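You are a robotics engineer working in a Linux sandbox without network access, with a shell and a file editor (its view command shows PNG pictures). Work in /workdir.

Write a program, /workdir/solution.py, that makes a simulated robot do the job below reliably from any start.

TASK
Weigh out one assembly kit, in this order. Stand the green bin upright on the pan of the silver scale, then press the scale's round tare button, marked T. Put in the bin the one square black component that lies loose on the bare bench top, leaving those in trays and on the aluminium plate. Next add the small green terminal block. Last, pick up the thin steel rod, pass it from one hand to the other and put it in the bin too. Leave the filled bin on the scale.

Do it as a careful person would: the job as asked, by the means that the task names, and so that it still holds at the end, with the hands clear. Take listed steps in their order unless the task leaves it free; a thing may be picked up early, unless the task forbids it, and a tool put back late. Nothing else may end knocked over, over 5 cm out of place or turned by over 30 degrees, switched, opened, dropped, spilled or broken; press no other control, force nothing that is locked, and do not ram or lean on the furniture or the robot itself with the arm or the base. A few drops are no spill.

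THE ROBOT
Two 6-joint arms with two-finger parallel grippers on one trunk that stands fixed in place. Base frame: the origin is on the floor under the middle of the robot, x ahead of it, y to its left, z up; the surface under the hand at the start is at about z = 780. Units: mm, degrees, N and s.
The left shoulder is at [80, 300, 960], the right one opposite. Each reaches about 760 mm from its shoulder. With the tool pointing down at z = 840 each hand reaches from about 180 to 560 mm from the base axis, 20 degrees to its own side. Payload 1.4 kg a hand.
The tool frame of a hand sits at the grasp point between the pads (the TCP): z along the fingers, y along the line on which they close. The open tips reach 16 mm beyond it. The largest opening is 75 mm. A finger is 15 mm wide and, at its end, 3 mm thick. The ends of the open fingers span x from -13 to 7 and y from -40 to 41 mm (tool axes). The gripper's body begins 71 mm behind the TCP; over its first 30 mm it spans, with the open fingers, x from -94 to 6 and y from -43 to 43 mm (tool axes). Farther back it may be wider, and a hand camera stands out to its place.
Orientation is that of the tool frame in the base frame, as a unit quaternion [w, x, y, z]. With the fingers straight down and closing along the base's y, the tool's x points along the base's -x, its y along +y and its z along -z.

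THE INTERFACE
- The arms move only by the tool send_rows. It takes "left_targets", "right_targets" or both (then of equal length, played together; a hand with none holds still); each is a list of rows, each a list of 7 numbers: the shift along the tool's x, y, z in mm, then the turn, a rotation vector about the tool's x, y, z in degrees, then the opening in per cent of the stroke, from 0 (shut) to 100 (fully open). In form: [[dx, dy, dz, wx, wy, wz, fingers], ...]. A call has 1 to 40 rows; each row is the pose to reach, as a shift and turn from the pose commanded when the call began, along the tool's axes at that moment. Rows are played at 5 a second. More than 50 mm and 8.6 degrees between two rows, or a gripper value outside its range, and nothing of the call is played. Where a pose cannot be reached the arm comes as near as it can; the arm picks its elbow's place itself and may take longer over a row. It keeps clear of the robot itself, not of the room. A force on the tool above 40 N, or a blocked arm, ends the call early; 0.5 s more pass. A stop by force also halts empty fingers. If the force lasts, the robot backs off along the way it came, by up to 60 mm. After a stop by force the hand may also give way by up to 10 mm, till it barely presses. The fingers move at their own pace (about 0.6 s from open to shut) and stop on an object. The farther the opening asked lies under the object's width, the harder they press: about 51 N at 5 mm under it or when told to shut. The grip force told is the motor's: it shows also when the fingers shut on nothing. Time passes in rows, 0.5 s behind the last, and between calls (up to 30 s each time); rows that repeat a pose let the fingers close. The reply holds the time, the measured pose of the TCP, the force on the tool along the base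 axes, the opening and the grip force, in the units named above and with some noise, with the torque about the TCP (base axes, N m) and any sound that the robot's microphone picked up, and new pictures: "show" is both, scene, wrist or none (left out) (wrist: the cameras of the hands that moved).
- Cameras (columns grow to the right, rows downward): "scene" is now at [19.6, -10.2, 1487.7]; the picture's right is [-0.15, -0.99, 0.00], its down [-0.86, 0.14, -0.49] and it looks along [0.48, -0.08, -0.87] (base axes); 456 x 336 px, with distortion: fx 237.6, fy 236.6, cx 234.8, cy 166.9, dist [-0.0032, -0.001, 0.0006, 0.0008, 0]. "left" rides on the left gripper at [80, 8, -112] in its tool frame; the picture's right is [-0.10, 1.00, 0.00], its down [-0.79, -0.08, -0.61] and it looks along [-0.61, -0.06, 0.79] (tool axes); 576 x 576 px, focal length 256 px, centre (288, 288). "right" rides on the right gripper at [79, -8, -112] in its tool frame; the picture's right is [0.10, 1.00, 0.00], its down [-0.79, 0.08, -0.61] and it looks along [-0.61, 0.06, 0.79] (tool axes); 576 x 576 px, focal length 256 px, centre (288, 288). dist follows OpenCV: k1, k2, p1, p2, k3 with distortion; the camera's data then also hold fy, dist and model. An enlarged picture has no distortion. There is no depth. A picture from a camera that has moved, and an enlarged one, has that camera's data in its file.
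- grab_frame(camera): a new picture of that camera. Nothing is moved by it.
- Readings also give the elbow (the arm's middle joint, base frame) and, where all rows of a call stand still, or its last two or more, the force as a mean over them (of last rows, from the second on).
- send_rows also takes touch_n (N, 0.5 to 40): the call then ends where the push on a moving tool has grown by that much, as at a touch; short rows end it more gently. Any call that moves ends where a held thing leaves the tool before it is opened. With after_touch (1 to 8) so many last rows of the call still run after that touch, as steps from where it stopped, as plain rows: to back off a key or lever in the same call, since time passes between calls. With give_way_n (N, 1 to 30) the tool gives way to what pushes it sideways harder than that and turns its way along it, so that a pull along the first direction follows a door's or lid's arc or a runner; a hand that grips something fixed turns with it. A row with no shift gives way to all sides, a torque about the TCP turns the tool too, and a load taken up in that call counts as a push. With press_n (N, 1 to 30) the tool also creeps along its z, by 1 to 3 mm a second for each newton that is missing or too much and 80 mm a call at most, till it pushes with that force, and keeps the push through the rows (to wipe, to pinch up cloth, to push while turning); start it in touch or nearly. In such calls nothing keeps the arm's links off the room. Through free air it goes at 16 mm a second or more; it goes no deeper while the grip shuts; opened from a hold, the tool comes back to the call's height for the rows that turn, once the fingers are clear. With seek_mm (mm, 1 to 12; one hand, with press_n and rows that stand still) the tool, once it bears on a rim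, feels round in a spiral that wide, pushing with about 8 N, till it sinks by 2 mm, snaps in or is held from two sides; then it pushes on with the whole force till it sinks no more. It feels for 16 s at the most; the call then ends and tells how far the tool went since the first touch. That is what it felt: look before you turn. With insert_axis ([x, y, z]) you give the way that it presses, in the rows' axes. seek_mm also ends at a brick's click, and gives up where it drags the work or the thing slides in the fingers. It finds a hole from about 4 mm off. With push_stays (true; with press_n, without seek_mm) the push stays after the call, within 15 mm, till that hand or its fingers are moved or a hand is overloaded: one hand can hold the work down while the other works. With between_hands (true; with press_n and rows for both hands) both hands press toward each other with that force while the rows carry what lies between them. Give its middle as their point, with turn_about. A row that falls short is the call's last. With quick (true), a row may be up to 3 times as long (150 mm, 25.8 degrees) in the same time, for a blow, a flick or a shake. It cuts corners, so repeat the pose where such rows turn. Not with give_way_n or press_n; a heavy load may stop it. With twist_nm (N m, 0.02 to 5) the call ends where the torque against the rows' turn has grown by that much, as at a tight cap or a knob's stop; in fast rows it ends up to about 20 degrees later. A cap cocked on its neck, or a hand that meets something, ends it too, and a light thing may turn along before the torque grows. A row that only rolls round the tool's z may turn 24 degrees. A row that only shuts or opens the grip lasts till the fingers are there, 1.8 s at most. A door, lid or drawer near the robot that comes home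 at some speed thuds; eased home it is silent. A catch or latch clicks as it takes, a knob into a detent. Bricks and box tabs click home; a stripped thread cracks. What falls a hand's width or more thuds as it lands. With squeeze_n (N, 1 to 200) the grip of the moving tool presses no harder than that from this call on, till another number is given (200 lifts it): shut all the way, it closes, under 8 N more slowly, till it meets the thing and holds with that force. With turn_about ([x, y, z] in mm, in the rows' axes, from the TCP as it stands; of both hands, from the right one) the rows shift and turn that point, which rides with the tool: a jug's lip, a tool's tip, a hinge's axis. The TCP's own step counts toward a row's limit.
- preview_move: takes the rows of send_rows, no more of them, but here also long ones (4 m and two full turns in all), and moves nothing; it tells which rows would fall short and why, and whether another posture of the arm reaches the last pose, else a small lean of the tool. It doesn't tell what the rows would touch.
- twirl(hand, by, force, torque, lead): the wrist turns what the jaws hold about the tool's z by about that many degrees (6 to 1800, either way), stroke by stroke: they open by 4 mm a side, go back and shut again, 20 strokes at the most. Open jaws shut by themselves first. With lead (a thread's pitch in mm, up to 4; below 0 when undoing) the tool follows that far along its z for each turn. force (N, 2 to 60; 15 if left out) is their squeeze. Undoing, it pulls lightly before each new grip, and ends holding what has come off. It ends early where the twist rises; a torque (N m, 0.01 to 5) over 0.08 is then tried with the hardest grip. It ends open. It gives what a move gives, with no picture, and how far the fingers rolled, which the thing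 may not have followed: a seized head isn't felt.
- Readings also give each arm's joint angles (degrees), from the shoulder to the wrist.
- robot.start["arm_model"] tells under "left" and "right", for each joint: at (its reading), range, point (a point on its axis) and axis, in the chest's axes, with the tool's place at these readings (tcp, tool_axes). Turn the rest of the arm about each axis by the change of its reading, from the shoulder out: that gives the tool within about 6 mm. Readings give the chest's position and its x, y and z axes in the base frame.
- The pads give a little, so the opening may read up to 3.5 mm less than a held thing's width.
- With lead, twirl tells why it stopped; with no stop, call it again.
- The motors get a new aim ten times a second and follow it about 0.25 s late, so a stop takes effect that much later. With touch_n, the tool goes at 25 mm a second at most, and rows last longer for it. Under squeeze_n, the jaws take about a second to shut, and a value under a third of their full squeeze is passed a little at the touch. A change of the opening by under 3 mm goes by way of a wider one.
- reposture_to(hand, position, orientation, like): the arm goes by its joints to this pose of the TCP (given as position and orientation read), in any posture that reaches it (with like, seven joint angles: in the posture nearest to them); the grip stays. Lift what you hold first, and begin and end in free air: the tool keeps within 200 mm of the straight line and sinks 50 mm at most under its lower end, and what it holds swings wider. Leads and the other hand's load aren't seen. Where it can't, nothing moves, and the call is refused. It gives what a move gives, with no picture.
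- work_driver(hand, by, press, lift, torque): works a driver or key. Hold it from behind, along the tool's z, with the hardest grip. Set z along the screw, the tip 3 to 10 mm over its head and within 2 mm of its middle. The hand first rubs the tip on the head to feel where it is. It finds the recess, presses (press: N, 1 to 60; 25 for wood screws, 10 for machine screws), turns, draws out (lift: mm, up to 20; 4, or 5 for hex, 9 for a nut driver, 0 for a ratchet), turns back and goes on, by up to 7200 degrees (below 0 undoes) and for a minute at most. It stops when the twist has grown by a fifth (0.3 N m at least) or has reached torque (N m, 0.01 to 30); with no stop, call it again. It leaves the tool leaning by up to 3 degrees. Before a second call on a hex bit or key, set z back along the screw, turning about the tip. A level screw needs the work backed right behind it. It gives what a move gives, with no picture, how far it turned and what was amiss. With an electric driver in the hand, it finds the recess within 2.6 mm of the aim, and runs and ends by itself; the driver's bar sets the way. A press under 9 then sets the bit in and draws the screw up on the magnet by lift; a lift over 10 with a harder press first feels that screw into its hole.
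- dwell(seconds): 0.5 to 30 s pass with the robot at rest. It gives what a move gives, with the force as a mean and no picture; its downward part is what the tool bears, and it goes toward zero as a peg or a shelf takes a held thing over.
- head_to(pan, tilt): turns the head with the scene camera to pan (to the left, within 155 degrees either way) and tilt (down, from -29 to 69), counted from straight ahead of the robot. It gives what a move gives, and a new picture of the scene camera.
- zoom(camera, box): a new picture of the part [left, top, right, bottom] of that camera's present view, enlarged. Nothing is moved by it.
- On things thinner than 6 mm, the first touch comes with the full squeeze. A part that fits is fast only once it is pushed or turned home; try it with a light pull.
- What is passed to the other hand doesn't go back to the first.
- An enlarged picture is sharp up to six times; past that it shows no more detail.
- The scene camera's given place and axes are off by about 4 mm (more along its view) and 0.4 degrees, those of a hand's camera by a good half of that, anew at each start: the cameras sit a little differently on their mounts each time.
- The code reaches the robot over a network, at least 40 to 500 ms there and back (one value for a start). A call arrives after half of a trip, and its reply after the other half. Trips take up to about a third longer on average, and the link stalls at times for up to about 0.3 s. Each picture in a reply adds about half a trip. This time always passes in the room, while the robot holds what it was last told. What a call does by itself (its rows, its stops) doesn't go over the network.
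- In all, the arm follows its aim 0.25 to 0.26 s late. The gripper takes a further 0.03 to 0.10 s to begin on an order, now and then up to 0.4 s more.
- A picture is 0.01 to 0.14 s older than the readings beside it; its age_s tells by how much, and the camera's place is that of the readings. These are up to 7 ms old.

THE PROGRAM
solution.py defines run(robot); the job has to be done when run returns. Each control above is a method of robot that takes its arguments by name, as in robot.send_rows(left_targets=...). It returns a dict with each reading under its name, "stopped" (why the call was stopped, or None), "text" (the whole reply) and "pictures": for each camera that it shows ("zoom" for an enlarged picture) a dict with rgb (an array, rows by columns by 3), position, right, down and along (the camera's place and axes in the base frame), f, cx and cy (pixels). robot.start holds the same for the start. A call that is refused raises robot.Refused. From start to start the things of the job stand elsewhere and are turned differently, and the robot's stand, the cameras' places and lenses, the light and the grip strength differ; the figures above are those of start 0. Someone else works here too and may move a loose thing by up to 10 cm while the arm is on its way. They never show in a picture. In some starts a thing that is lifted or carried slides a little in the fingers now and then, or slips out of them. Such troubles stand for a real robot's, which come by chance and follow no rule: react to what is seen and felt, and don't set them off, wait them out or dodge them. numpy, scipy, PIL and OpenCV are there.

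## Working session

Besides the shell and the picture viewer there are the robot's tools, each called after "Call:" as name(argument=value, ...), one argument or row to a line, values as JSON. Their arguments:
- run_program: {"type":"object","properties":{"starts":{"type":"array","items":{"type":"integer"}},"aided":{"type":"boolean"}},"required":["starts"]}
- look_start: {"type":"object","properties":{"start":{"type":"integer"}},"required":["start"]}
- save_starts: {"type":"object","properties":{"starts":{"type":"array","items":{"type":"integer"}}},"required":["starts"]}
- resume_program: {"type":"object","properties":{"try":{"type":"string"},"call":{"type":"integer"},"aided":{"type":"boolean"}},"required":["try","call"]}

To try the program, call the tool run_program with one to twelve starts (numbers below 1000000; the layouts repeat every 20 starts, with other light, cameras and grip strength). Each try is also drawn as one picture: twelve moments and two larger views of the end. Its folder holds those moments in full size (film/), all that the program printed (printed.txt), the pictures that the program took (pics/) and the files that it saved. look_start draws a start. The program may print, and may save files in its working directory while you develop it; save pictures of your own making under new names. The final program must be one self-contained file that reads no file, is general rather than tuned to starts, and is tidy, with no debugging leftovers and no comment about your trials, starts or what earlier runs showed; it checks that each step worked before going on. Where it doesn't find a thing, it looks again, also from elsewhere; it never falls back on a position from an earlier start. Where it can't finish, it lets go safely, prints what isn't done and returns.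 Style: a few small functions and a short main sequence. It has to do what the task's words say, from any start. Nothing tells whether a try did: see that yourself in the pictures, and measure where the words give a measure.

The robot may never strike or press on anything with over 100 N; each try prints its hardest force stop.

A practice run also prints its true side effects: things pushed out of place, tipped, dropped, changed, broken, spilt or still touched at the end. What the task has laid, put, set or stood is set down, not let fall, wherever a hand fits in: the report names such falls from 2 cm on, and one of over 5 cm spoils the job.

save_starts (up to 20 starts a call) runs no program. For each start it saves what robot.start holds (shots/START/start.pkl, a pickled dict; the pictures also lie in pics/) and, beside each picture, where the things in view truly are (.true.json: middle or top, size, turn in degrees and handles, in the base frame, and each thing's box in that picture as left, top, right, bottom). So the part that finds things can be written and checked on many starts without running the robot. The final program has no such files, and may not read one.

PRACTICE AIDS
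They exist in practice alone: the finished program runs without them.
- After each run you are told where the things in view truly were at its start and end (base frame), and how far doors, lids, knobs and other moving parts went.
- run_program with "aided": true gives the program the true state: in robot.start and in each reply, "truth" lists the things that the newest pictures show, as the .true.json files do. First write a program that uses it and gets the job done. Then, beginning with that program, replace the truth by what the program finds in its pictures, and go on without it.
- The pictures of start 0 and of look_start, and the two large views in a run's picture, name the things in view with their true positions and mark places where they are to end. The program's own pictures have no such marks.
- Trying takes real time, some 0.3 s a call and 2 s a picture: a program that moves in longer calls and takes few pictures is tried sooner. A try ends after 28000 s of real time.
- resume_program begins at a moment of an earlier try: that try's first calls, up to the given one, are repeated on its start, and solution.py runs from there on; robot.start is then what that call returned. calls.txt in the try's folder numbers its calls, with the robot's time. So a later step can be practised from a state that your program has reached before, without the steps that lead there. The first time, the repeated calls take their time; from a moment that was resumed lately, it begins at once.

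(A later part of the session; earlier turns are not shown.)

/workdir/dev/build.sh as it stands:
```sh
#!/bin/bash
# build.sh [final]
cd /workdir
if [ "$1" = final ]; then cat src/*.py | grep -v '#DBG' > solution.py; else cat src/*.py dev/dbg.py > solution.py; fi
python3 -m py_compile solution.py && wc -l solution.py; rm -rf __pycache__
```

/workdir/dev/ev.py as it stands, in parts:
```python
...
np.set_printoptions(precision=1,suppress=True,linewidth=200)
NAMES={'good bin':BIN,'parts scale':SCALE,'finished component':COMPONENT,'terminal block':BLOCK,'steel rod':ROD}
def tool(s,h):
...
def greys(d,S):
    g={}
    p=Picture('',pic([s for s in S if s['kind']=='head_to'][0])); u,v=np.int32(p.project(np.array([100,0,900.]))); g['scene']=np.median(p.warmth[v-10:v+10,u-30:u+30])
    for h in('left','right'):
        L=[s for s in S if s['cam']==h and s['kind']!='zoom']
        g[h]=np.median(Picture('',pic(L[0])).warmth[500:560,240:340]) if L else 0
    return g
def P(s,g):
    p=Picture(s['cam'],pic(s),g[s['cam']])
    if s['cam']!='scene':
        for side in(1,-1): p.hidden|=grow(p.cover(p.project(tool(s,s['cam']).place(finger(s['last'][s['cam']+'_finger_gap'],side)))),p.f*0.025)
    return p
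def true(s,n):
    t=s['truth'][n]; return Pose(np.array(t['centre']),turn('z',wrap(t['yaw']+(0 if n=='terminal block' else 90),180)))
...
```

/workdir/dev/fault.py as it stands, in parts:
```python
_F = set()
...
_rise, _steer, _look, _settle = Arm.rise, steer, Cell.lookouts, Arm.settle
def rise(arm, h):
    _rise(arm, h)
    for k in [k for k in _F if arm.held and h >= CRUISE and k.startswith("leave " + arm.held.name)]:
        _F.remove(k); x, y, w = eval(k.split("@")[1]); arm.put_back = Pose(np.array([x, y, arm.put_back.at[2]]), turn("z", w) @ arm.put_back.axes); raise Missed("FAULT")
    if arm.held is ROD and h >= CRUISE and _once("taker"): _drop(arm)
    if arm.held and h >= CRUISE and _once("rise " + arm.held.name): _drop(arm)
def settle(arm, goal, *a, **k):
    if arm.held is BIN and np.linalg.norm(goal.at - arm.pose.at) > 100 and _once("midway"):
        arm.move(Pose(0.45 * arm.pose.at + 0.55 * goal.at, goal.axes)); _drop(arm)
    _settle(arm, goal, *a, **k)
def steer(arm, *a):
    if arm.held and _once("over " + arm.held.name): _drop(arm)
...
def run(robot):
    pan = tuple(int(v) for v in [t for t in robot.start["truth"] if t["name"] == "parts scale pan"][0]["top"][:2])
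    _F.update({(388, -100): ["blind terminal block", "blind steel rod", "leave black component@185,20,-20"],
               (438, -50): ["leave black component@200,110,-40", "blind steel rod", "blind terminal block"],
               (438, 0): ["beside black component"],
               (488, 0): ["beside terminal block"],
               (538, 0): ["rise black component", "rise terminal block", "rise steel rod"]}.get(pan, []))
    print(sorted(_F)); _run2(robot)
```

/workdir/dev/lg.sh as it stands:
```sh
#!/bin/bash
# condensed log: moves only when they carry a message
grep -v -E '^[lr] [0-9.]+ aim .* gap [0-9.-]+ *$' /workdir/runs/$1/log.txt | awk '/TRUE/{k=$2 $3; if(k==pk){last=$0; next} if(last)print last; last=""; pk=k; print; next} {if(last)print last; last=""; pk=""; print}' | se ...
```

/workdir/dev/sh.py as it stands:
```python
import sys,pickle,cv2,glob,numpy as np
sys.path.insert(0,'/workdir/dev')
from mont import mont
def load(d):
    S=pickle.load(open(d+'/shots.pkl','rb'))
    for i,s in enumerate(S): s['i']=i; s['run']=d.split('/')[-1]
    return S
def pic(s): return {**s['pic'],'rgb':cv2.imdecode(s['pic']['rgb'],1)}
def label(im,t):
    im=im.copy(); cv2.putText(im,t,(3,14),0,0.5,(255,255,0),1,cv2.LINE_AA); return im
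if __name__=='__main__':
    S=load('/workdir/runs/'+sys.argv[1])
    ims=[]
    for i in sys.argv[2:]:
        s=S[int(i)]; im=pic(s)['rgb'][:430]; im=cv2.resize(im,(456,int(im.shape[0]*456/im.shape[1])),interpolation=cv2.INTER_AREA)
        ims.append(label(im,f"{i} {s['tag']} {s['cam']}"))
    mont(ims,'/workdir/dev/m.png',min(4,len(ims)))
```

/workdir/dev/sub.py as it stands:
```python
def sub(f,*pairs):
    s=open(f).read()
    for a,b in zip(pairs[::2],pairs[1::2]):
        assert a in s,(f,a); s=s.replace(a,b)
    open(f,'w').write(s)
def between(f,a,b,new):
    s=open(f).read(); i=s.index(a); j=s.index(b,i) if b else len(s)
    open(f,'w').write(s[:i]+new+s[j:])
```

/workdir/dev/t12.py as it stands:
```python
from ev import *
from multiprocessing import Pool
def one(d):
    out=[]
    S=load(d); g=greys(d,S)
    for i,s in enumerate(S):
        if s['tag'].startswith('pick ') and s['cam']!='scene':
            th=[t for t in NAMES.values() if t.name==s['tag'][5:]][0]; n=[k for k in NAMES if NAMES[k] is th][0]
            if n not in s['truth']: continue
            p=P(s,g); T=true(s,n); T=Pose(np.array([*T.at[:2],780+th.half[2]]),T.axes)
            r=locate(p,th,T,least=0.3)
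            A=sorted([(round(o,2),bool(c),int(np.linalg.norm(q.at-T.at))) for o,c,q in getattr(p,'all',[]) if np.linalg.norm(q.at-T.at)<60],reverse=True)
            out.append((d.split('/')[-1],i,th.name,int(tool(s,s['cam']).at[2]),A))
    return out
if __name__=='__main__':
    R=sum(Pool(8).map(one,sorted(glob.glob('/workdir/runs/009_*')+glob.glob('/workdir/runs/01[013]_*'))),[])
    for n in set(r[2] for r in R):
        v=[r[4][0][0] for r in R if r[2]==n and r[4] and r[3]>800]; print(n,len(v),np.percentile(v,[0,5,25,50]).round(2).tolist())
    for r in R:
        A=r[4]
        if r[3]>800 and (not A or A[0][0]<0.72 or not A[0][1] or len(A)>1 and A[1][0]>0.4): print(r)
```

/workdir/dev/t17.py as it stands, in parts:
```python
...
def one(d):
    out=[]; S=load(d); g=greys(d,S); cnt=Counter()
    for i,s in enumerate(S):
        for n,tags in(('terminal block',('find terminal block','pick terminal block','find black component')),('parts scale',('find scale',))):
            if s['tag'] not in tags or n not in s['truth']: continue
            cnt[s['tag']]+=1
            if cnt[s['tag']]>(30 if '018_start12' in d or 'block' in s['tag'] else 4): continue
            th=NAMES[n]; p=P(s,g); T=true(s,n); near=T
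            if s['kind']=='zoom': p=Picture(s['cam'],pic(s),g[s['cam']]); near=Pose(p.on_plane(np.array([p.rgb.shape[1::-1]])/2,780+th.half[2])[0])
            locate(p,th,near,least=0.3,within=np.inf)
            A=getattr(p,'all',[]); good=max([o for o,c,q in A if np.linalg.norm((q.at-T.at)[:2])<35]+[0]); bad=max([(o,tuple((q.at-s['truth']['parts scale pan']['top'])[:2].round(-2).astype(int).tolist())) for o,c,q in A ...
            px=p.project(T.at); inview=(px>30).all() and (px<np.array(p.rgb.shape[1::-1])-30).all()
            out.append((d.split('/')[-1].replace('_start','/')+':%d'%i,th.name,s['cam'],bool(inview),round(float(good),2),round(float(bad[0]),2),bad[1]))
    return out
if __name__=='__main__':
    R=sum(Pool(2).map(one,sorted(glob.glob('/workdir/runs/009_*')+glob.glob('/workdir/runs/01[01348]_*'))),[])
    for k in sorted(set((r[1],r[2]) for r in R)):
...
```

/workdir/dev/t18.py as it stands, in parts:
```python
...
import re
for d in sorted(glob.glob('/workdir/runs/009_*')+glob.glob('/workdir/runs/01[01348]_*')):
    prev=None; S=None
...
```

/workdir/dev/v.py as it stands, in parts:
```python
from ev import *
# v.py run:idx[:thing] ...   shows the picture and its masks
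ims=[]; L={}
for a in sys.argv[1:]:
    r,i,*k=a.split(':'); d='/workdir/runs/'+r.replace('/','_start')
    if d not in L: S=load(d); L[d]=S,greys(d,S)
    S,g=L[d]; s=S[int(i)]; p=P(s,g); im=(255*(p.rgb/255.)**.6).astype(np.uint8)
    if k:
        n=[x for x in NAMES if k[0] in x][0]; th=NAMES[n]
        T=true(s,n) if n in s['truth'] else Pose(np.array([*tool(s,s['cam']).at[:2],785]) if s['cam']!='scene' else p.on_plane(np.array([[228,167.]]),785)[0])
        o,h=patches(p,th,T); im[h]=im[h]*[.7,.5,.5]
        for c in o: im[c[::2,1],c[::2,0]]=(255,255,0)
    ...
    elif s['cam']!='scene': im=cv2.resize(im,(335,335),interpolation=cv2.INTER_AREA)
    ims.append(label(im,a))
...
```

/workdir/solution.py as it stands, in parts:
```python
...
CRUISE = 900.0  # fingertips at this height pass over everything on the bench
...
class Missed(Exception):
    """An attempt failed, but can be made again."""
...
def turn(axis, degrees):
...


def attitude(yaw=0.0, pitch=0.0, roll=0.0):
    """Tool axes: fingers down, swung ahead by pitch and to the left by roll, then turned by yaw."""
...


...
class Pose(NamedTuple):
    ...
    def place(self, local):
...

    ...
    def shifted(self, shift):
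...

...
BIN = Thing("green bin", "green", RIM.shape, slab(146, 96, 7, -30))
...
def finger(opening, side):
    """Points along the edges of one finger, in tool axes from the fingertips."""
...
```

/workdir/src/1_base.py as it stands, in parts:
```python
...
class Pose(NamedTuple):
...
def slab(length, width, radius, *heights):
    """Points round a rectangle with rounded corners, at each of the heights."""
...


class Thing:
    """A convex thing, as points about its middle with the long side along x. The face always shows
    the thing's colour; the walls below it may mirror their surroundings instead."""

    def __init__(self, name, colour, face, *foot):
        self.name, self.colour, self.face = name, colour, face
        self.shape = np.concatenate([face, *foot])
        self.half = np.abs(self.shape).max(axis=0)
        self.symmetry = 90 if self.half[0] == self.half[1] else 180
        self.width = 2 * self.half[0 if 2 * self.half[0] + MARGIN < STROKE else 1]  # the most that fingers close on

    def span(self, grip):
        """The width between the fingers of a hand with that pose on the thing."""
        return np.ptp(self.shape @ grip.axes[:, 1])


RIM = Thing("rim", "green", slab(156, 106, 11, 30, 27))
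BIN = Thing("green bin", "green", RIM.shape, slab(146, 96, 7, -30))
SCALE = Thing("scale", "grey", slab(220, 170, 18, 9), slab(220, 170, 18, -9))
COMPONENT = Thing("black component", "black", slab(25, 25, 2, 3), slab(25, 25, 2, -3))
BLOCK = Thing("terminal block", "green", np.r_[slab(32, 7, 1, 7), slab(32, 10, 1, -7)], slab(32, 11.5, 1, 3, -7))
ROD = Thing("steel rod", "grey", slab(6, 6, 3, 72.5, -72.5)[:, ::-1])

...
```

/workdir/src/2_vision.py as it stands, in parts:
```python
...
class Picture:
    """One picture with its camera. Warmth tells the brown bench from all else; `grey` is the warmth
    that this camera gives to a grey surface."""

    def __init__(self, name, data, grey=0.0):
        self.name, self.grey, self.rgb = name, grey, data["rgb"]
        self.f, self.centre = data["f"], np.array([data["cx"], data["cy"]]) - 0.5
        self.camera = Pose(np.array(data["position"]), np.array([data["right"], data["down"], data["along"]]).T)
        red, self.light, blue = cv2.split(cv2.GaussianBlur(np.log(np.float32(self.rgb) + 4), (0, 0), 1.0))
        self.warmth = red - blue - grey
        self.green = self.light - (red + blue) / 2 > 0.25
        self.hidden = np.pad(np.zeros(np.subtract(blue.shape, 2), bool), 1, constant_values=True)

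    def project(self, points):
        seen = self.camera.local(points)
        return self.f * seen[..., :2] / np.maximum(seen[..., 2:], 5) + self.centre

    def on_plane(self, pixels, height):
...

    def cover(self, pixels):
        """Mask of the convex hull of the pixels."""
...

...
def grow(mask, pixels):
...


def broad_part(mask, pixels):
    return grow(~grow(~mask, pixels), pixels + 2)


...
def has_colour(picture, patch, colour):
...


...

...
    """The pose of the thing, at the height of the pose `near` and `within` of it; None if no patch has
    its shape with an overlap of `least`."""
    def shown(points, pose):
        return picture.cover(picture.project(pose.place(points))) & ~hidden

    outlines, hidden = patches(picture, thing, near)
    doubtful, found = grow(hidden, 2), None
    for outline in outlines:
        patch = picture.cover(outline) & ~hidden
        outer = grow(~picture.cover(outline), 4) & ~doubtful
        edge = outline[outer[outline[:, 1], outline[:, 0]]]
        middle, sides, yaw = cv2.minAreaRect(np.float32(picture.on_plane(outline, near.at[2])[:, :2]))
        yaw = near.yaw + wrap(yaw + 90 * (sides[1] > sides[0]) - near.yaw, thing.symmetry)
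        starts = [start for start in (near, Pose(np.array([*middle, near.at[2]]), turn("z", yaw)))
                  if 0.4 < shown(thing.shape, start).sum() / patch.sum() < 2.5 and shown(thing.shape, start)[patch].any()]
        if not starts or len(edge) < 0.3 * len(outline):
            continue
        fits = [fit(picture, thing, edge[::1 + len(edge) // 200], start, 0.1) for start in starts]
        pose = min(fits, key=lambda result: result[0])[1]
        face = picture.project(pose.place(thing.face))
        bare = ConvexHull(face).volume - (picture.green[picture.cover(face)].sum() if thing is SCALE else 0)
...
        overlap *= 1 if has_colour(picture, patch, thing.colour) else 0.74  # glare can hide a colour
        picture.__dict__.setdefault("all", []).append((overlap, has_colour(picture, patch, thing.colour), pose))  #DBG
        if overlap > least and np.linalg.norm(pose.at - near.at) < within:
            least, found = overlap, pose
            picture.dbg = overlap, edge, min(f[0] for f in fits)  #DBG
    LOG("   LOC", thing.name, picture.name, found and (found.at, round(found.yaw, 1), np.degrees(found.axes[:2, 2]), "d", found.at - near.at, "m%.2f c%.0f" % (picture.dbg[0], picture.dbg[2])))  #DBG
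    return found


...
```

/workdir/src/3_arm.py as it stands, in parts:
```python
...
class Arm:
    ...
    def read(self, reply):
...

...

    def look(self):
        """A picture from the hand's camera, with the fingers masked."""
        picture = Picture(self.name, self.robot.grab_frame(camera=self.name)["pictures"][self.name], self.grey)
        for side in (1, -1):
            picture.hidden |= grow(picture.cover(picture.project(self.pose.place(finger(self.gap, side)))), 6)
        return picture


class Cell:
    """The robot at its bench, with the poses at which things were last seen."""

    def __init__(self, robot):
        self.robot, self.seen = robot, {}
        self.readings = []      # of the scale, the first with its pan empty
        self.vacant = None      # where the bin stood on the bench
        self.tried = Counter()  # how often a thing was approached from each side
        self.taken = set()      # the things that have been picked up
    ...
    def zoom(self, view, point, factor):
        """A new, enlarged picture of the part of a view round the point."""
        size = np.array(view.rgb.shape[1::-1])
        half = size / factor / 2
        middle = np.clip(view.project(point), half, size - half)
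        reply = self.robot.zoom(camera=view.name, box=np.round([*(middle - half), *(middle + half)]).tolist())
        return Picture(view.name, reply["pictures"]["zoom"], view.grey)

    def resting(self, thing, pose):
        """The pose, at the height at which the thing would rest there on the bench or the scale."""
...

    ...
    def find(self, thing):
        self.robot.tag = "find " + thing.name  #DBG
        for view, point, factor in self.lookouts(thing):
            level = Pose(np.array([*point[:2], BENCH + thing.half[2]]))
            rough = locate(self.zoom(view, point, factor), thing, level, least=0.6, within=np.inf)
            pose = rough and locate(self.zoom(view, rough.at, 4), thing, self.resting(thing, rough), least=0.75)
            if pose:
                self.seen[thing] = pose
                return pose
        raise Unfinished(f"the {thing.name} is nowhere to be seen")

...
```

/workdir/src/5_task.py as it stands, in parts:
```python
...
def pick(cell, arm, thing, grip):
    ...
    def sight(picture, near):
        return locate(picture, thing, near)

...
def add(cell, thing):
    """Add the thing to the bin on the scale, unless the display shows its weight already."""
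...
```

```bash
cd /workdir/dev && python3 - <<'E'
from sub import *
sub('../src/1_base.py','''    the thing's colour; the walls below it may mirror their surroundings instead."""

    def __init__(self, name, colour, face, *foot):
        self.name, self.colour, self.face = name, colour, face
''','''    the thing's colour; the walls below it may mirror their surroundings instead. Likeness is the
    overlap with its outline that a patch in a picture needs, to be taken for it."""

    def __init__(self, name, colour, face, *foot, likeness=0.75):
        self.name, self.colour, self.face, self.likeness = name, colour, face, likeness
''','slab(220, 170, 18, -9))','slab(220, 170, 18, -9), likeness=0.85)','slab(25, 25, 2, -3))','slab(25, 25, 2, -3), likeness=0.7)','[:, ::-1])','[:, ::-1], likeness=0.62)')
sub('../src/3_arm.py','''            rough = locate(self.zoom(view, point, factor), thing, level, least=0.6, within=np.inf)
            pose = rough and locate(self.zoom(view, rough.at, 4), thing, self.resting(thing, rough), least=0.75)
''','''            rough = locate(self.zoom(view, point, factor), thing, level, 0.8 * thing.likeness, within=260)
            pose = rough and locate(self.zoom(view, rough.at, 4), thing, self.resting(thing, rough), thing.likeness)
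''')
E
cat > t19.py <<'E'
from ev import *
from multiprocessing import Pool
def one(d):
    out=[]; S=load(d); g=greys(d,S); seen=set()
    for i,s in enumerate(S):
        if not s['tag'].startswith('find') or s['cam']!='scene': continue
        key=(s['tag'],int(s['pic']['cx'])//30,int(s['pic']['cy'])//30)
        if key in seen or s['pic']['f']>900 and s['tag'][5:] in('scale','green bin'): continue
        seen.add(key)
        for n in('steel rod','finished component'):
            if n not in s['truth']: continue
            th=NAMES[n]; p=P(s,g); T=true(s,n); near=Pose(p.on_plane(np.array([[228,168.]]),783)[0])
            locate(p,th,near,least=0.3,within=np.inf)
            for o,c,q in getattr(p,'all',[]):
                if np.linalg.norm(q.at-near.at)<260: out.append((th.name,np.linalg.norm((q.at-T.at)[:2])<45,round(float(o),2),tuple((q.at-s['truth']['parts scale pan']['top'])[:2].round(-2).astype(int).tolist()),d[14:].replace('_start','/')+':%d'%i))
    return out
if __name__=='__main__':
    R=sum(Pool(2).map(one,sorted(glob.glob('/workdir/runs/009_*')+glob.glob('/workdir/runs/01[08]_*'))),[])
    for n in set(r[0] for r in R): print(n,np.percentile([r[2] for r in R if r[0]==n and r[1]],[0,5,25,50]).round(2).tolist())
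    B={}
    for r in R:
        if not r[1] and r[2]>0.48: B.setdefault((r[0],r[3]),[]).append((r[2],r[4]))
    for k,v in sorted(B.items(),key=lambda kv:-max(kv[1])[0])[:12]: print(k,len(v),max(v))
E
time python3 t19.py
```

```text
steel rod [0.52, 0.59, 0.71, 0.79]
black component [0.7, 0.75, 0.8, 0.84]
('black component', (-100, 0)) 25 (0.73, '010/30:36')
('black component', (0, -200)) 216 (0.72, '010/23:11')
('black component', (-400, 200)) 1 (0.69, '018/102:30')
('steel rod', (100, -300)) 9 (0.65, '010/30:36')
('black component', (-100, -100)) 3 (0.61, '010/20:55')
('black component', (100, -200)) 4 (0.61, '010/30:1')
('black component', (100, -300)) 6 (0.6, '010/25:43')
('black component', (-300, 300)) 7 (0.6, '009/18:65')
('steel rod', (300, -600)) 1 (0.6, '010/27:2')
('black component', (100, -400)) 2 (0.59, '010/45:37')
('black component', (0, -300)) 1 (0.58, '009/15:71')
('steel rod', (-100, -200)) 1 (0.55, '010/20:39')
real	0m35.466s
user	1m8.397s
sys	0m1.110s
```

```bash
cd /workdir/dev && python3 - <<'E'
from sub import *
sub('../src/2_vision.py',
'''def locate(picture, thing, near, least=0.55, within=60):
    """The pose of the thing, at the height of the pose `near` and `within` of it; None if no patch has
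    its shape with an overlap of `least`."""
''','''def locate(picture, thing, near, least, within=60, any_colour=False):
    """The pose of the thing, at the height of the pose `near` and `within` of it; None if no patch has
    its colour, and its shape with an overlap of `least`."""
''',
'''        if not starts or len(edge) < 0.3 * len(outline):
''','''        if not starts or len(edge) < 0.3 * len(outline) or not (any_colour or has_colour(picture, patch, thing.colour)):
''',
'''        overlap *= 1 if has_colour(picture, patch, thing.colour) else 0.74  # glare can hide a colour
''','')
sub('../src/5_task.py','return locate(picture, thing, near)','return locate(picture, thing, near, 0.55, any_colour=True)  # glare can hide the colour')
E
python3 t19.py; sed -n '/^def locate(/,/^def locate_rim/p' ../src/2_vision.py | grep -v DBG | tail -16
```

```text
steel rod [0.52, 0.59, 0.71, 0.79]
black component [0.7, 0.75, 0.8, 0.84]
('steel rod', (100, -300)) 9 (0.65, '010/30:36')
('steel rod', (300, -600)) 1 (0.6, '010/27:2')
('steel rod', (-100, -200)) 1 (0.55, '010/20:39')
('steel rod', (300, 0)) 1 (0.55, '010/21:10')
('steel rod', (100, 400)) 1 (0.49, '010/27:11')
        yaw = near.yaw + wrap(yaw + 90 * (sides[1] > sides[0]) - near.yaw, thing.symmetry)
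        starts = [start for start in (near, Pose(np.array([*middle, near.at[2]]), turn("z", yaw)))
                  if 0.4 < shown(thing.shape, start).sum() / patch.sum() < 2.5 and shown(thing.shape, start)[patch].any()]
        if not starts or len(edge) < 0.3 * len(outline) or not (any_colour or has_colour(picture, patch, thing.colour)):
            continue
        fits = [fit(picture, thing, edge[::1 + len(edge) // 200], start, 0.1) for start in starts]
        pose = min(fits, key=lambda result: result[0])[1]
        face = picture.project(pose.place(thing.face))
        bare = ConvexHull(face).volume - (picture.green[picture.cover(face)].sum() if thing is SCALE else 0)
        overlap = shown(thing.shape, pose)[patch].sum() / max((shown(thing.face, pose) | patch).sum(), bare / 2)
        if overlap > least and np.linalg.norm(pose.at - near.at) < within:
            least, found = overlap, pose
    return found


def locate_rim(picture, near):
```

```bash
cd /workdir/dev && python3 v.py 010/30:36:rod 010/27:2:rod 010/21:10:rod
```

```text
(no output)
```

View /workdir/dev/m.png

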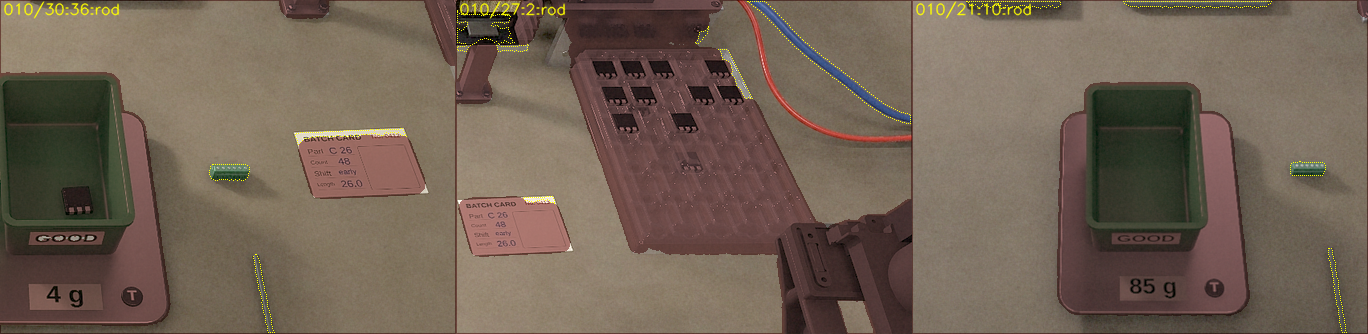

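```bash
cd /workdir/dev && python3 - <<'E'
from sub import *
sub('../src/2_vision.py','''def broad_part(mask, pixels):
    return grow(~grow(~mask, pixels), pixels + 2)
''','''def broad_part(mask, radius):
    """The part of a mask into which a disc fits, taking no notice of thin gaps such as lettering."""
    return grow(~grow(~grow(mask, 2), radius + 2), radius + 2)
''')
sub('t17.py',"locate(p,th,near,least=0.3,within=np.inf)","locate(p,th,near,least=0.3,within=np.inf,any_colour=s['kind']!='zoom')",
"if np.linalg.norm((q.at-T.at)[:2])>=35]","if np.linalg.norm((q.at-T.at)[:2])>=35 and np.linalg.norm(q.at-near.at)<(260 if s['kind']=='zoom' else 60)]")
sub('t12.py','least=0.3)','least=0.3,any_colour=True)',"01[013]_*","01[01348]_*","A[0][0]<0.72 or not A[0][1] or","A[0][0]<0.66 or","if r[3]>800 and (","if 900>r[3]>800 and (")
E
python3 t19.py; python3 t17.py; python3 t12.py
```

```text
steel rod [0.52, 0.59, 0.71, 0.79]
black component [0.7, 0.75, 0.8, 0.84]
('steel rod', (-100, -200)) 1 (0.55, '010/20:39')
('steel rod', (300, 0)) 1 (0.55, '010/21:10')
('black component', (0, 500)) 1 (0.52, '010/23:5')
('steel rod', (100, 400)) 1 (0.49, '010/27:11')
('scale', 'left') 5 [0.0, 0.0, 0.0, 0.0]
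('scale', 'right') 1 [0.0, 0.0, 0.0, 0.0]
('scale', 'scene') 161 [0.91, 0.97, 0.97, 0.98]
('terminal block', 'left') 10 [0.0, 0.0, 0.0, 0.0]
('terminal block', 'right') 161 [0.64, 0.75, 0.86, 0.9]
('terminal block', 'scene') 158 [0.75, 0.81, 0.86, 0.91]
low [('009/11:31', 'termi', 'scene', 0.75), ('018/12:39', 'scale', 'right', 0.0)]
('scale', 'scene', (100, -500)) 3 (0.92, '018/12:26')
('termi', 'right', (0, 0)) 1 (0.82, '013/45:65')
('termi', 'left', (-100, 0)) 2 (0.7, '013/20:60')
('termi', 'scene', (0, 0)) 1 (0.61, '009/19:21')
('scale', 'scene', (-400, -300)) 1 (0.59, '018/12:22')
('scale', 'scene', (-400, 0)) 1 (0.56, '018/12:21')
terminal block 101 [0.7, 0.73, 0.86, 0.9]
black component 94 [0.85, 0.87, 0.91, 0.94]
steel rod 72 [0.83, 0.84, 0.87, 0.9]
('010_start28', 23, 'black component', 823, [])
('010_start28', 31, 'black component', 820, [])
```

```bash
cd /workdir/dev && python3 - <<'E'
from sub import *
sub('fault.py','if arm.held and h >= CRUISE and k.startswith("leave "','if arm.held and k.startswith("leave "',
'''    _settle(arm, goal, *a, **k)
''','''    for f in [f for f in _F if arm.held is BIN and f.startswith("offset") and np.linalg.norm(goal.at - arm.pose.at) > 100]:
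        _F.remove(f); arm.put_back = goal.shifted((*eval(f.split("@")[1]), -24)); raise Missed("FAULT")
    _settle(arm, goal, *a, **k)
''')
between('fault.py','    _F.update(','    print(sorted','''    _F.update({(388, -100): ["leave black component@150,60,10"],
               (438, -50): ["leave terminal block@485,-320,20"],
               (488, 50): ["offset@-55,-20"],
               (488, 0): ["offset@55,35", "leave steel rod@412,-104,0"]}.get(pan, []))
''')
E
cd .. && dev/build.sh && cat dev/fault.py >> solution.py
```

```text
851 solution.py
```

Call:
run_program(
  starts=[20,45,12,26],
  aided=true,
)

```text
start 20: the program ran to its end; ended at 309 s after 329 calls; force stops 0; side effects: none; picture: runs/019_start20/film.png
truly, at the start (base frame, mm): good bin middle [400.0, 150.0, 810.0], turned -90.0 degrees; parts scale pan top [438.0, -50.0, 798.0], turned -90.0 degrees; parts scale tare button middle [334.0, -105.0, 799.0], slid to -0.0 (shut 0.0, open 2.0); finished component middle [260.0, 110.0, 783.0], turned -90.0 degrees; terminal block middle [470.0, -210.0, 787.0], turned -90.0 degrees; steel rod middle [310.0, -220.0, 783.0], turned -90.0 degrees; parts scale middle [420.0, -50.0, 789.0], turned -90.0 degrees; reject bin middle [610.0, 340.0, 810.0], turned -90.0 degrees; batch card middle [485.0, -335.0, 780.0], turned -87.0 degrees
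truly, at the end (base frame, mm): good bin middle [443.0, -50.0, 828.0], turned -91.0 degrees; parts scale pan top [438.0, -50.0, 798.0], turned -90.0 degrees; parts scale tare button middle [334.0, -105.0, 799.0], slid to -0.0 (shut 0.0, open 2.0); finished component middle [405.0, -45.0, 805.0], turned -96.0 degrees; terminal block middle [472.0, -57.0, 809.0], turned -90.0 degrees; steel rod middle [449.0, -50.0, 816.0], turned 4.0 degrees; batch card middle [486.0, -338.0, 780.0], turned -87.0 degrees; finished component middle [565.0, -541.0, 790.0], turned -89.0 degrees; upper front blister tray middle [586.0, -541.0, 805.0], turned -90.0 degrees; finished component middle [608.0, -475.0, 807.0], turned -89.0 degrees; blister tray middle [586.0, -541.0, 788.0], turned -90.0 degrees; finished component middle [608.0, -541.0, 807.0], turned -88.0 degrees; reject bin middle [610.0, 340.0, 810.0], turned -90.0 degrees; finished component middle [651.0, -475.0, 807.0], turned -90.0 degrees; finished component middle [651.0, -508.0, 807.0], turned -89.0 degrees; hex key middle [475.0, -740.0, 782.0], turned -75.0 degrees
truly, parts that move: parts scale tare button slides from 0 (shut) to 2 (open) mm: -0 at the start, -0 to 2 on the way, -0 at the end; first near bristle tips slides from 0 (shut) to 28 (open) mm: -0 at the start, -0 to -0 on the way, -0 at the end; first near bristle tuft turns from 0 (shut) to 50 (open) degrees: 0 at the start, 0 to 0 on the way, 0 at the end; first left bristle tuft turns from 0 (shut) to 50 (open) degrees: 0 at the start, 0 to 0 on the way, 0 at the end; first left bristle tips slides from 0 (shut) to 28 (open) mm: -0 at the start, -0 to -0 on the way, -0 at the end; second near bristle tips slides from 0 (shut) to 28 (open) mm: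 -0 at the start, -0 to -0 on the way, -0 at the end; second near bristle tuft turns from 0 (shut) to 50 (open) degrees: -0 at the start, -0 to -0 on the way, -0 at the end
['leave terminal block@485,-320,20']
Trying again: the left hand does not see its target where it was.
Trying again: FAULT.
The kit is weighed out.

start 45: the program ran to its end; ended at 468 s after 462 calls; force stops 0; side effects: part loose is still touched; picture: runs/019_start45/film.png
truly, at the start (base frame, mm): good bin middle [350.0, 100.0, 810.0], turned -90.0 degrees; parts scale pan top [388.0, -100.0, 798.0], turned -90.0 degrees; parts scale tare button middle [284.0, -155.0, 799.0], slid to -0.0 (shut 0.0, open 2.0); finished component middle [210.0, 60.0, 783.0], turned -90.0 degrees; terminal block middle [420.0, -260.0, 787.0], turned -90.0 degrees; steel rod middle [260.0, -270.0, 783.0], turned -90.0 degrees; parts scale middle [370.0, -100.0, 789.0], turned -90.0 degrees; reject bin middle [560.0, 290.0, 810.0], turned -90.0 degrees; batch card middle [435.0, -385.0, 780.0], turned -87.0 degrees
truly, at the end (base frame, mm): good bin middle [392.0, -101.0, 828.0], turned -91.0 degrees; parts scale pan top [388.0, -100.0, 798.0], turned -90.0 degrees; parts scale tare button middle [284.0, -155.0, 799.0], slid to -0.0 (shut 0.0, open 2.0); finished component middle [153.0, 66.0, 859.0], turned -82.0 degrees; terminal block middle [420.0, -260.0, 787.0], turned -90.0 degrees; steel rod middle [260.0, -270.0, 783.0], turned -90.0 degrees; batch card middle [435.0, -385.0, 780.0], turned -87.0 degrees; finished component middle [558.0, -525.0, 807.0], turned -89.0 degrees; finished component middle [515.0, -591.0, 790.0], turned -89.0 degrees; upper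 front blister tray middle [536.0, -591.0, 805.0], turned -90.0 degrees; blister tray middle [536.0, -591.0, 788.0], turned -90.0 degrees; reject bin middle [560.0, 290.0, 810.0], turned -90.0 degrees; finished component middle [558.0, -591.0, 807.0], turned -88.0 degrees; finished component middle [601.0, -525.0, 807.0], turned -90.0 degrees; parts scale middle [370.0, -100.0, 789.0], turned -90.0 degrees; finished component middle [601.0, -558.0, 807.0], turned -89.0 degrees
truly, parts that move: parts scale tare button slides from 0 (shut) to 2 (open) mm: -0 at the start, -0 to 2 on the way, -0 at the end; second near bristle tips slides from 0 (shut) to 28 (open) mm: -0 at the start, -0 to -0 on the way, -0 at the end; first near bristle tuft turns from 0 (shut) to 50 (open) degrees: 0 at the start, 0 to 0 on the way, 0 at the end; first near bristle tips slides from 0 (shut) to 28 (open) mm: -0 at the start, -0 to -0 on the way, -0 at the end; first left bristle tuft turns from 0 (shut) to 50 (open) degrees: 0 at the start, 0 to 0 on the way, 0 at the end; first left bristle tips slides from 0 (shut) to 28 (open) mm: -0 at the start, -0 to -0 on the way, -0 at the end; second near bristle tuft turns from 0 (shut) to 50 (open) degrees: -0 at the start, -0 to -0 on the way, -0 at the end; second left bristle tips slides from 0 (shut) to 28 (open) mm: -0 at the start, -0 to -0 on the way, -0 at the end
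['leave black component@150,60,10']
Trying again: FAULT.
Trying again: the right hand does not see its target where it was.
Trying again: the right hand does not see its target where it was.
Trying again: the right hand does not see its target where it was.
Trying again: the right hand does not see its target where it was.
Trying again: the right hand does not see its target where it was.
Trying again: the right hand does not see its target where it was.
Trying again: the right hand does not see its target where it was.
Stopped, as no attempt was seen to work. Not done: add the black component; add the terminal block; pass the rod over and add it.

start 12: the program ran to its end; ended at 335 s after 320 calls; force stops 0; side effects: none; picture: runs/019_start12/film.png
truly, at the start (base frame, mm): good bin middle [450.0, 250.0, 810.0], turned -90.0 degrees; parts scale pan top [488.0, 50.0, 798.0], turned -90.0 degrees; parts scale tare button middle [384.0, -5.0, 799.0], slid to -0.0 (shut 0.0, open 2.0); finished component middle [310.0, 210.0, 783.0], turned -90.0 degrees; terminal block middle [520.0, -110.0, 787.0], turned -90.0 degrees; steel rod middle [360.0, -120.0, 783.0], turned -90.0 degrees; batch card middle [535.0, -235.0, 780.0], turned -87.0 degrees; finished component middle [658.0, -375.0, 807.0], turned -89.0 degrees; upper front blister tray middle [637.0, -441.0, 805.0], turned -90.0 degrees; blister tray middle [637.0, -441.0, 788.0], turned -90.0 degrees; finished component middle [701.0, -375.0, 807.0], turned -90.0 degrees; finished component middle [701.0, -408.0, 807.0], turned -89.0 degrees; finished component middle [744.0, -374.0, 807.0], turned -90.0 degrees; finished component middle [744.0, -407.0, 807.0], turned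 -89.0 degrees; second near bristle tuft middle [764.0, -238.0, 895.0], turned to -0.0 degrees (shut 0.0, open 50.0); parts scale middle [470.0, 50.0, 789.0], turned -90.0 degrees
truly, at the end (base frame, mm): good bin middle [492.0, 57.0, 828.0], turned -91.0 degrees; parts scale pan top [488.0, 50.0, 798.0], turned -90.0 degrees; parts scale tare button middle [384.0, -5.0, 799.0], slid to -0.0 (shut 0.0, open 2.0); finished component middle [451.0, 53.0, 805.0], turned -94.0 degrees; terminal block middle [527.0, 64.0, 809.0], turned -30.0 degrees; steel rod middle [490.0, 55.0, 805.0], turned 59.0 degrees; batch card middle [535.0, -235.0, 780.0], turned -87.0 degrees; hex key middle [525.0, -640.0, 782.0], turned -75.0 degrees; finished component middle [615.0, -441.0, 790.0], turned -89.0 degrees; upper front blister tray middle [637.0, -441.0, 805.0], turned -90.0 degrees; blister tray middle [637.0, -441.0, 788.0], turned -90.0 degrees; finished component middle [658.0, -441.0, 807.0], turned -88.0 degrees; finished component middle [658.0, -375.0, 807.0], turned -89.0 degrees; reject bin middle [660.0, 440.0, 810.0], turned -90.0 degrees
truly, parts that move: parts scale tare button slides from 0 (shut) to 2 (open) mm: -0 at the start, -0 to 2 on the way, -0 at the end; second near bristle tuft turns from 0 (shut) to 50 (open) degrees: -0 at the start, -0 to -0 on the way, -0 at the end; second near bristle tips slides from 0 (shut) to 28 (open) mm: -0 at the start, -0 to -0 on the way, -0 at the end; first near bristle tips slides from 0 (shut) to 28 (open) mm: -0 at the start, -0 to -0 on the way, -0 at the end; first near bristle tuft turns from 0 (shut) to 50 (open) degrees: 0 at the start, 0 to 0 on the way, 0 at the end; first left bristle tuft turns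 from 0 (shut) to 50 (open) degrees: 0 at the start, 0 to 0 on the way, 0 at the end; first left bristle tips slides from 0 (shut) to 28 (open) mm: -0 at the start, -0 to -0 on the way, -0 at the end
['offset@-55,-20']
Trying again: FAULT.
The kit is weighed out.

start 26: the program ran to its end; ended at 434 s after 351 calls; force stops 0; side effects: none; picture: runs/019_start26/film.png
truly, at the start (base frame, mm): good bin middle [450.0, 200.0, 810.0], turned -90.0 degrees; parts scale pan top [488.0, 0.0, 798.0], turned -90.0 degrees; parts scale tare button middle [384.0, -55.0, 799.0], slid to -0.0 (shut 0.0, open 2.0); finished component middle [310.0, 160.0, 783.0], turned -90.0 degrees; terminal block middle [520.0, -160.0, 787.0], turned -90.0 degrees; steel rod middle [360.0, -170.0, 783.0], turned -90.0 degrees; batch card middle [535.0, -285.0, 780.0], turned -87.0 degrees; finished component middle [615.0, -491.0, 790.0], turned -89.0 degrees; upper front blister tray middle [637.0, -491.0, 805.0], turned -90.0 degrees; blister tray middle [637.0, -491.0, 788.0], turned -90.0 degrees; parts scale middle [470.0, 0.0, 789.0], turned -90.0 degrees; finished component middle [701.0, -425.0, 807.0], turned -90.0 degrees; second near bristle tuft middle [764.0, -288.0, 895.0], turned to -0.0 degrees (shut 0.0, open 50.0); first near bristle tuft middle [764.0, -256.0, 895.0], turned to 0.0 degrees (shut 0.0, open 50.0); second near bristle tips middle [764.0, -288.0, 927.0], slid to -0.0 (shut 0.0, open 28.0); first near bristle tips middle [764.0, -256.0, 927.0], slid to -0.0 (shut 0.0, open 28.0)
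truly, at the end (base frame, mm): good bin middle [492.0, 3.0, 828.0], turned -90.0 degrees; parts scale pan top [488.0, 0.0, 798.0], turned -90.0 degrees; parts scale tare button middle [384.0, -55.0, 799.0], slid to -0.0 (shut 0.0, open 2.0); finished component middle [452.0, 4.0, 805.0], turned -90.0 degrees; terminal block middle [544.0, 3.0, 807.0], turned -93.0 degrees; steel rod middle [494.0, 5.0, 805.0], turned 59.0 degrees; batch card middle [535.0, -285.0, 780.0], turned -87.0 degrees; finished component middle [615.0, -491.0, 790.0], turned -89.0 degrees; upper front blister tray middle [637.0, -491.0, 805.0], turned -90.0 degrees; hex key middle [525.0, -690.0, 782.0], turned -75.0 degrees; blister tray middle [637.0, -491.0, 788.0], turned -90.0 degrees; finished component middle [658.0, -425.0, 807.0], turned -89.0 degrees; finished component middle [658.0, -491.0, 807.0], turned -88.0 degrees; reject bin middle [660.0, 390.0, 810.0], turned -90.0 degrees
truly, parts that move: parts scale tare button slides from 0 (shut) to 2 (open) mm: -0 at the start, -0 to 2 on the way, -0 at the end; second near bristle tuft turns from 0 (shut) to 50 (open) degrees: -0 at the start, -0 to -0 on the way, -0 at the end; first near bristle tuft turns from 0 (shut) to 50 (open) degrees: 0 at the start, 0 to 0 on the way, 0 at the end; second near bristle tips slides from 0 (shut) to 28 (open) mm: -0 at the start, -0 to -0 on the way, -0 at the end; first near bristle tips slides from 0 (shut) to 28 (open) mm: -0 at the start, -0 to -0 on the way, -0 at the end; first left bristle tips slides from 0 (shut) to 28 (open) mm: -0 at the start, -0 to -0 on the way, -0 at the end; first left bristle tuft turns from 0 (shut) to 50 (open) degrees: 0 at the start, 0 to 0 on the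 way, 0 at the end
['leave steel rod@412,-104,0', 'offset@55,35']
Trying again: FAULT.
Trying again: FAULT.
The kit is weighed out.
```

```bash
cd /workdir && sed -n '/MISSED FAULT/,$p' runs/019_start45/log.txt | sed -E 's/array\(//g; s/np.float64\(//g; s/[()\x27,]//g; s/  +/ /g; s/\[ /[/g' | grep -v -E 'PIC|scene|None' | head -22 | cut -c1-290
```

```text
MISSED FAULT
 TRUE finished component [155.0 66.0 899.0] -82.0 1
l 101.8 aim [150. 60. 900.] err [1.4 2.6 -2. ] [0.5 -0.1 -0.2] F [4.3 -2.9 -0.4] gap 23.0 
 TRUE finished component [156.0 63.0 867.0] -82.0 1
l 103.2 aim [150. 60. 811.4] err [2.2 0.5 54.4] [-0.2 -0.7 -0.2] F [-1.5 1.5 1.6] gap 23.0 
 SHORT
l 104.1 aim [150. 60. 811.4] err [1.9 0.4 54.4] [-0.1 -0.7 -0.4] F [-0.5 0.3 1.8] gap 23.0 
 SHORT
l 105.0 aim [150. 60. 811.4] err [1.8 0.4 54.4] [-0.1 -0.7 -0.4] F [-0.2 0.3 2. ] gap 23.0 
 SHORT
l 105.9 aim [150. 60. 849.8] err [1.8 0.4 16. ] [-0.1 -0.7 -0.4] F [0.2 1.3 1.4] gap 23.0 
l 106.8 aim [150. 60. 845.8] err [1.8 0.5 19.9] [-0.1 -0.7 -0.4] F [0. 0.5 1.3] gap 23.0 
 LOWERED 2 [1.8 0.5 84.3] 19.9
 TRUE finished component [153.0 66.0 869.0] -82.0 1
l 107.7 aim [150. 60. 853.8] err [-0.7 2.8 13.9] [0.5 -0.1 -0.2] F [1. 1.1 -3.6] gap 23.0 
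 TRUE finished component [153.0 66.0 859.0] -82.0 0
l 109.2 aim [150. 60. 853.8] err [-0.7 3.2 14.2] [0.7 0.1 -0.1] F [-0.3 0.1 -2.5] gap 32.0 
l 110.8 aim [149.3 63.2 900. ] err [-0.3 0.9 13.7] [0.4 0.5 0. ] F [2.9 -1.8 -0.6] gap 32.0 
l 111.9 aim [149.6 62.2 886.3] err [0.6 -0.6 18.9] [0.1 0.1 -0. ] F [2.2 0. 1.5] gap 32.0 
l 112.8 aim [148.7 63.7 881.1] err [-0.4 -0.3 19.3] [-0.2 -0.1 -0.1] F [3.2 -1.5 0.2] gap 32.0 
l 116.3 aim [270. 430. 980.] err [-3.2 -2.4 17.6] [0.3 0.4 0.1] F [-2.3 -3. -2.9] gap 32.0 
STEP add black component
```

```bash
cd /workdir/dev && python3 - <<'E'
from sub import *
sub('fault.py','turn("z", w) @ arm.put_back.axes)','turn("z", w) @ (attitude(0, -36) if x < 175 else arm.put_back.axes))','@150,60,10','@152,60,0')
E
cd .. && dev/build.sh && cat dev/fault.py >> solution.py
```

```text
851 solution.py
```

Call:
run_program(
  starts=[45],
  aided=true,
)

```text
start 45: the program ran to its end; ended at 473 s after 462 calls; force stops 0; side effects: part loose is still touched; picture: runs/020_start45/film.png
truly, at the start (base frame, mm): good bin middle [350.0, 100.0, 810.0], turned -90.0 degrees; parts scale pan top [388.0, -100.0, 798.0], turned -90.0 degrees; parts scale tare button middle [284.0, -155.0, 799.0], slid to -0.0 (shut 0.0, open 2.0); finished component middle [210.0, 60.0, 783.0], turned -90.0 degrees; terminal block middle [420.0, -260.0, 787.0], turned -90.0 degrees; steel rod middle [260.0, -270.0, 783.0], turned -90.0 degrees; parts scale middle [370.0, -100.0, 789.0], turned -90.0 degrees; reject bin middle [560.0, 290.0, 810.0], turned -90.0 degrees; batch card middle [435.0, -385.0, 780.0], turned -87.0 degrees
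truly, at the end (base frame, mm): good bin middle [393.0, -100.0, 828.0], turned -90.0 degrees; parts scale pan top [388.0, -100.0, 798.0], turned -90.0 degrees; parts scale tare button middle [284.0, -155.0, 799.0], slid to -0.0 (shut 0.0, open 2.0); finished component middle [156.0, 65.0, 859.0], turned -90.0 degrees; terminal block middle [420.0, -260.0, 787.0], turned -90.0 degrees; steel rod middle [260.0, -270.0, 783.0], turned -90.0 degrees; batch card middle [435.0, -385.0, 780.0], turned -87.0 degrees; finished component middle [558.0, -525.0, 807.0], turned -89.0 degrees; finished component middle [515.0, -591.0, 790.0], turned -89.0 degrees; upper front blister tray middle [536.0, -591.0, 805.0], turned -90.0 degrees; reject bin middle [560.0, 290.0, 810.0], turned -90.0 degrees; blister tray middle [536.0, -591.0, 788.0], turned -90.0 degrees; finished component middle [558.0, -591.0, 807.0], turned -88.0 degrees; finished component middle [601.0, -525.0, 807.0], turned -90.0 degrees; parts scale middle [370.0, -100.0, 789.0], turned -90.0 degrees; second near bristle tips middle [664.0, -388.0, 927.0], slid to -0.0 (shut 0.0, open 28.0)
truly, parts that move: parts scale tare button slides from 0 (shut) to 2 (open) mm: -0 at the start, -0 to 2 on the way, -0 at the end; second near bristle tips slides from 0 (shut) to 28 (open) mm: -0 at the start, -0 to -0 on the way, -0 at the end; first near bristle tuft turns from 0 (shut) to 50 (open) degrees: 0 at the start, 0 to 0 on the way, 0 at the end; first near bristle tips slides from 0 (shut) to 28 (open) mm: -0 at the start, -0 to -0 on the way, -0 at the end; first left bristle tuft turns from 0 (shut) to 50 (open) degrees: 0 at the start, 0 to 0 on the way, 0 at the end; first left bristle tips slides from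 0 (shut) to 28 (open) mm: -0 at the start, -0 to -0 on the way, -0 at the end; second near bristle tuft turns from 0 (shut) to 50 (open) degrees: -0 at the start, -0 to -0 on the way, -0 at the end; second left bristle tips slides from 0 (shut) to 28 (open) mm: -0 at the start, -0 to -0 on the way, -0 at the end
['leave black component@152,60,0']
Trying again: FAULT.
Trying again: the right hand does not see its target where it was.
Trying again: the right hand does not see its target where it was.
Trying again: the right hand does not see its target where it was.
Trying again: the right hand does not see its target where it was.
Trying again: the right hand does not see its target where it was.
Trying again: the right hand does not see its target where it was.
Trying again: the right hand does not see its target where it was.
Stopped, as no attempt was seen to work. Not done: add the black component; add the terminal block; pass the rod over and add it.
```

```bash
cd /workdir && dev/lg.sh 020_start45 130 | sed -n '/MISSED FAULT/,$p' | grep -v -E 'scale scene|green bin scene|DISPLAY|TRUE|SHORT' | grep -B1 -v None | head -14
```

```text
MISSED FAULT
 LOWERED 2 [1.9 0.9 84.9] 19.9
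STEP add black component
--
 #47 LOC black component scene None
 #48
 #49 LOC black component left None
 #50 LOC black component left [237.2 169.9 783. ] -28.5 d [37.2 89.9 0. ] m0.64 c217
 #51 LOC black component left None
 #52 LOC black component left [237.4 171. 783. ] -29.7 d [-122.6 -109. 0. ] m0.63 c218
 #53 LOC black component left None
 #54 LOC black component left [236.9 169.8 783. ] -28.0 d [-123.1 89.8 0. ] m0.64 c216
 #55 LOC black component left None
 #56
```

```bash
cd /workdir && dev/lg.sh 020_start45 130 | sed -n '/MISSED FAULT/,$p' | sed -n '/#56/,/MISSED/p' | grep -v None | head -12
```

```text
 #56
 #61
 #66
 #67 LOC black component right [484.4 -188.3 783. ] 22.2 d [84.4 91.7 -0. ] m0.68 c127
 #68 LOC black component right [484.3 -188.7 783. ] 20.1 d [-0.2 -0.4 -0. ] m0.73 c153
 SHORT
MISSED the right hand does not see its target where it was
```

```bash
cd /workdir/dev && python3 v.py 020/45:68:comp 020/45:50:comp 020/45:48
```

```text
(no output)
```

View /workdir/dev/m.png

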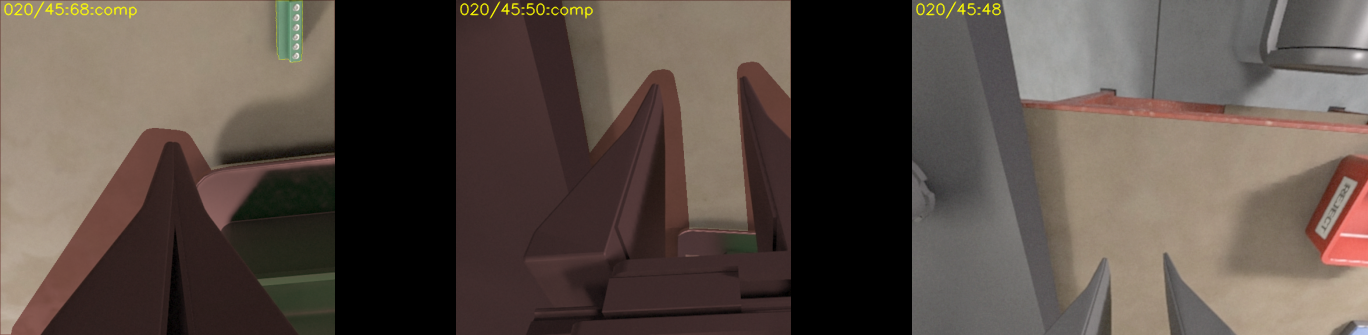

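```bash
cd /workdir/dev && python3 - <<'E'
from sub import *
sub('../src/2_vision.py',
'''    that this camera gives to a grey surface."""

    def __init__(self, name, data, grey=0.0):
        self.name, self.grey, self.rgb = name, grey, data["rgb"]
''','''    that this camera gives to a grey surface. The border and any fingers count as hidden."""

    def __init__(self, name, data, grey=0.0, fingers=()):
        self.name, self.grey, self.fingers, self.rgb = name, grey, fingers, data["rgb"]
''',
'''constant_values=True)
''','''constant_values=True)
        for points in fingers:
            self.hidden |= grow(self.cover(self.project(points)), self.f / 42)
''')
between('../src/3_arm.py','    def look(self):','class Cell','''    def look(self):
        fingers = [self.pose.place(finger(self.gap, side)) for side in (1, -1)]
        return Picture(self.name, self.robot.grab_frame(camera=self.name)["pictures"][self.name], self.grey, fingers)


''')
sub('../src/3_arm.py','["zoom"], view.grey)','["zoom"], view.grey, view.fingers)')
E
cd .. && dev/build.sh final && grep -n -E 'LOG|DBG|dbg|\.tag|truth|open\(' solution.py; python3 - <<'E'
import ast,re
src=open('/workdir/solution.py').read(); t=ast.parse(src)
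names={}
for n in ast.walk(t):
    if isinstance(n,(ast.FunctionDef,ast.ClassDef)): names[n.name]=n.lineno
    elif isinstance(n,ast.alias): names[(n.asname or n.name)]=0
    elif isinstance(n,ast.Attribute) and isinstance(n.ctx,ast.Store): names[n.attr]=n.lineno
for n in t.body:
    if isinstance(n,ast.Assign):
        for x in ast.walk(n):
            if isinstance(x,ast.Name) and isinstance(x.ctx,ast.Store): names[x.id]=n.lineno
print('used once:',[k for k in names if len(re.findall(r'\b'+k+r'\b',src))<2])
for f in ast.walk(t):
    if isinstance(f,ast.FunctionDef):
        st={x.id for x in ast.walk(f) if isinstance(x,ast.Name) and isinstance(x.ctx,ast.Store)}|{a.arg for a in f.args.args}
        ld={x.id for x in ast.walk(f) if isinstance(x,ast.Name) and isinstance(x.ctx,ast.Load)}
        if st-ld-{'_','self'}: print(f.name,st-ld)
print('longest',sorted([(f.end_lineno-f.lineno+1,f.name) for f in ast.walk(t) if isinstance(f,ast.FunctionDef)])[-4:], max(map(len,src.split('\n'))))
E
cp solution.py dev/final_v2.py
```

```text
787 solution.py
used once: ['__matmul__']
longest [(21, 'stand_bin'), (23, 'locate_rim'), (26, 'locate'), (29, 'hand_over')] 126
```

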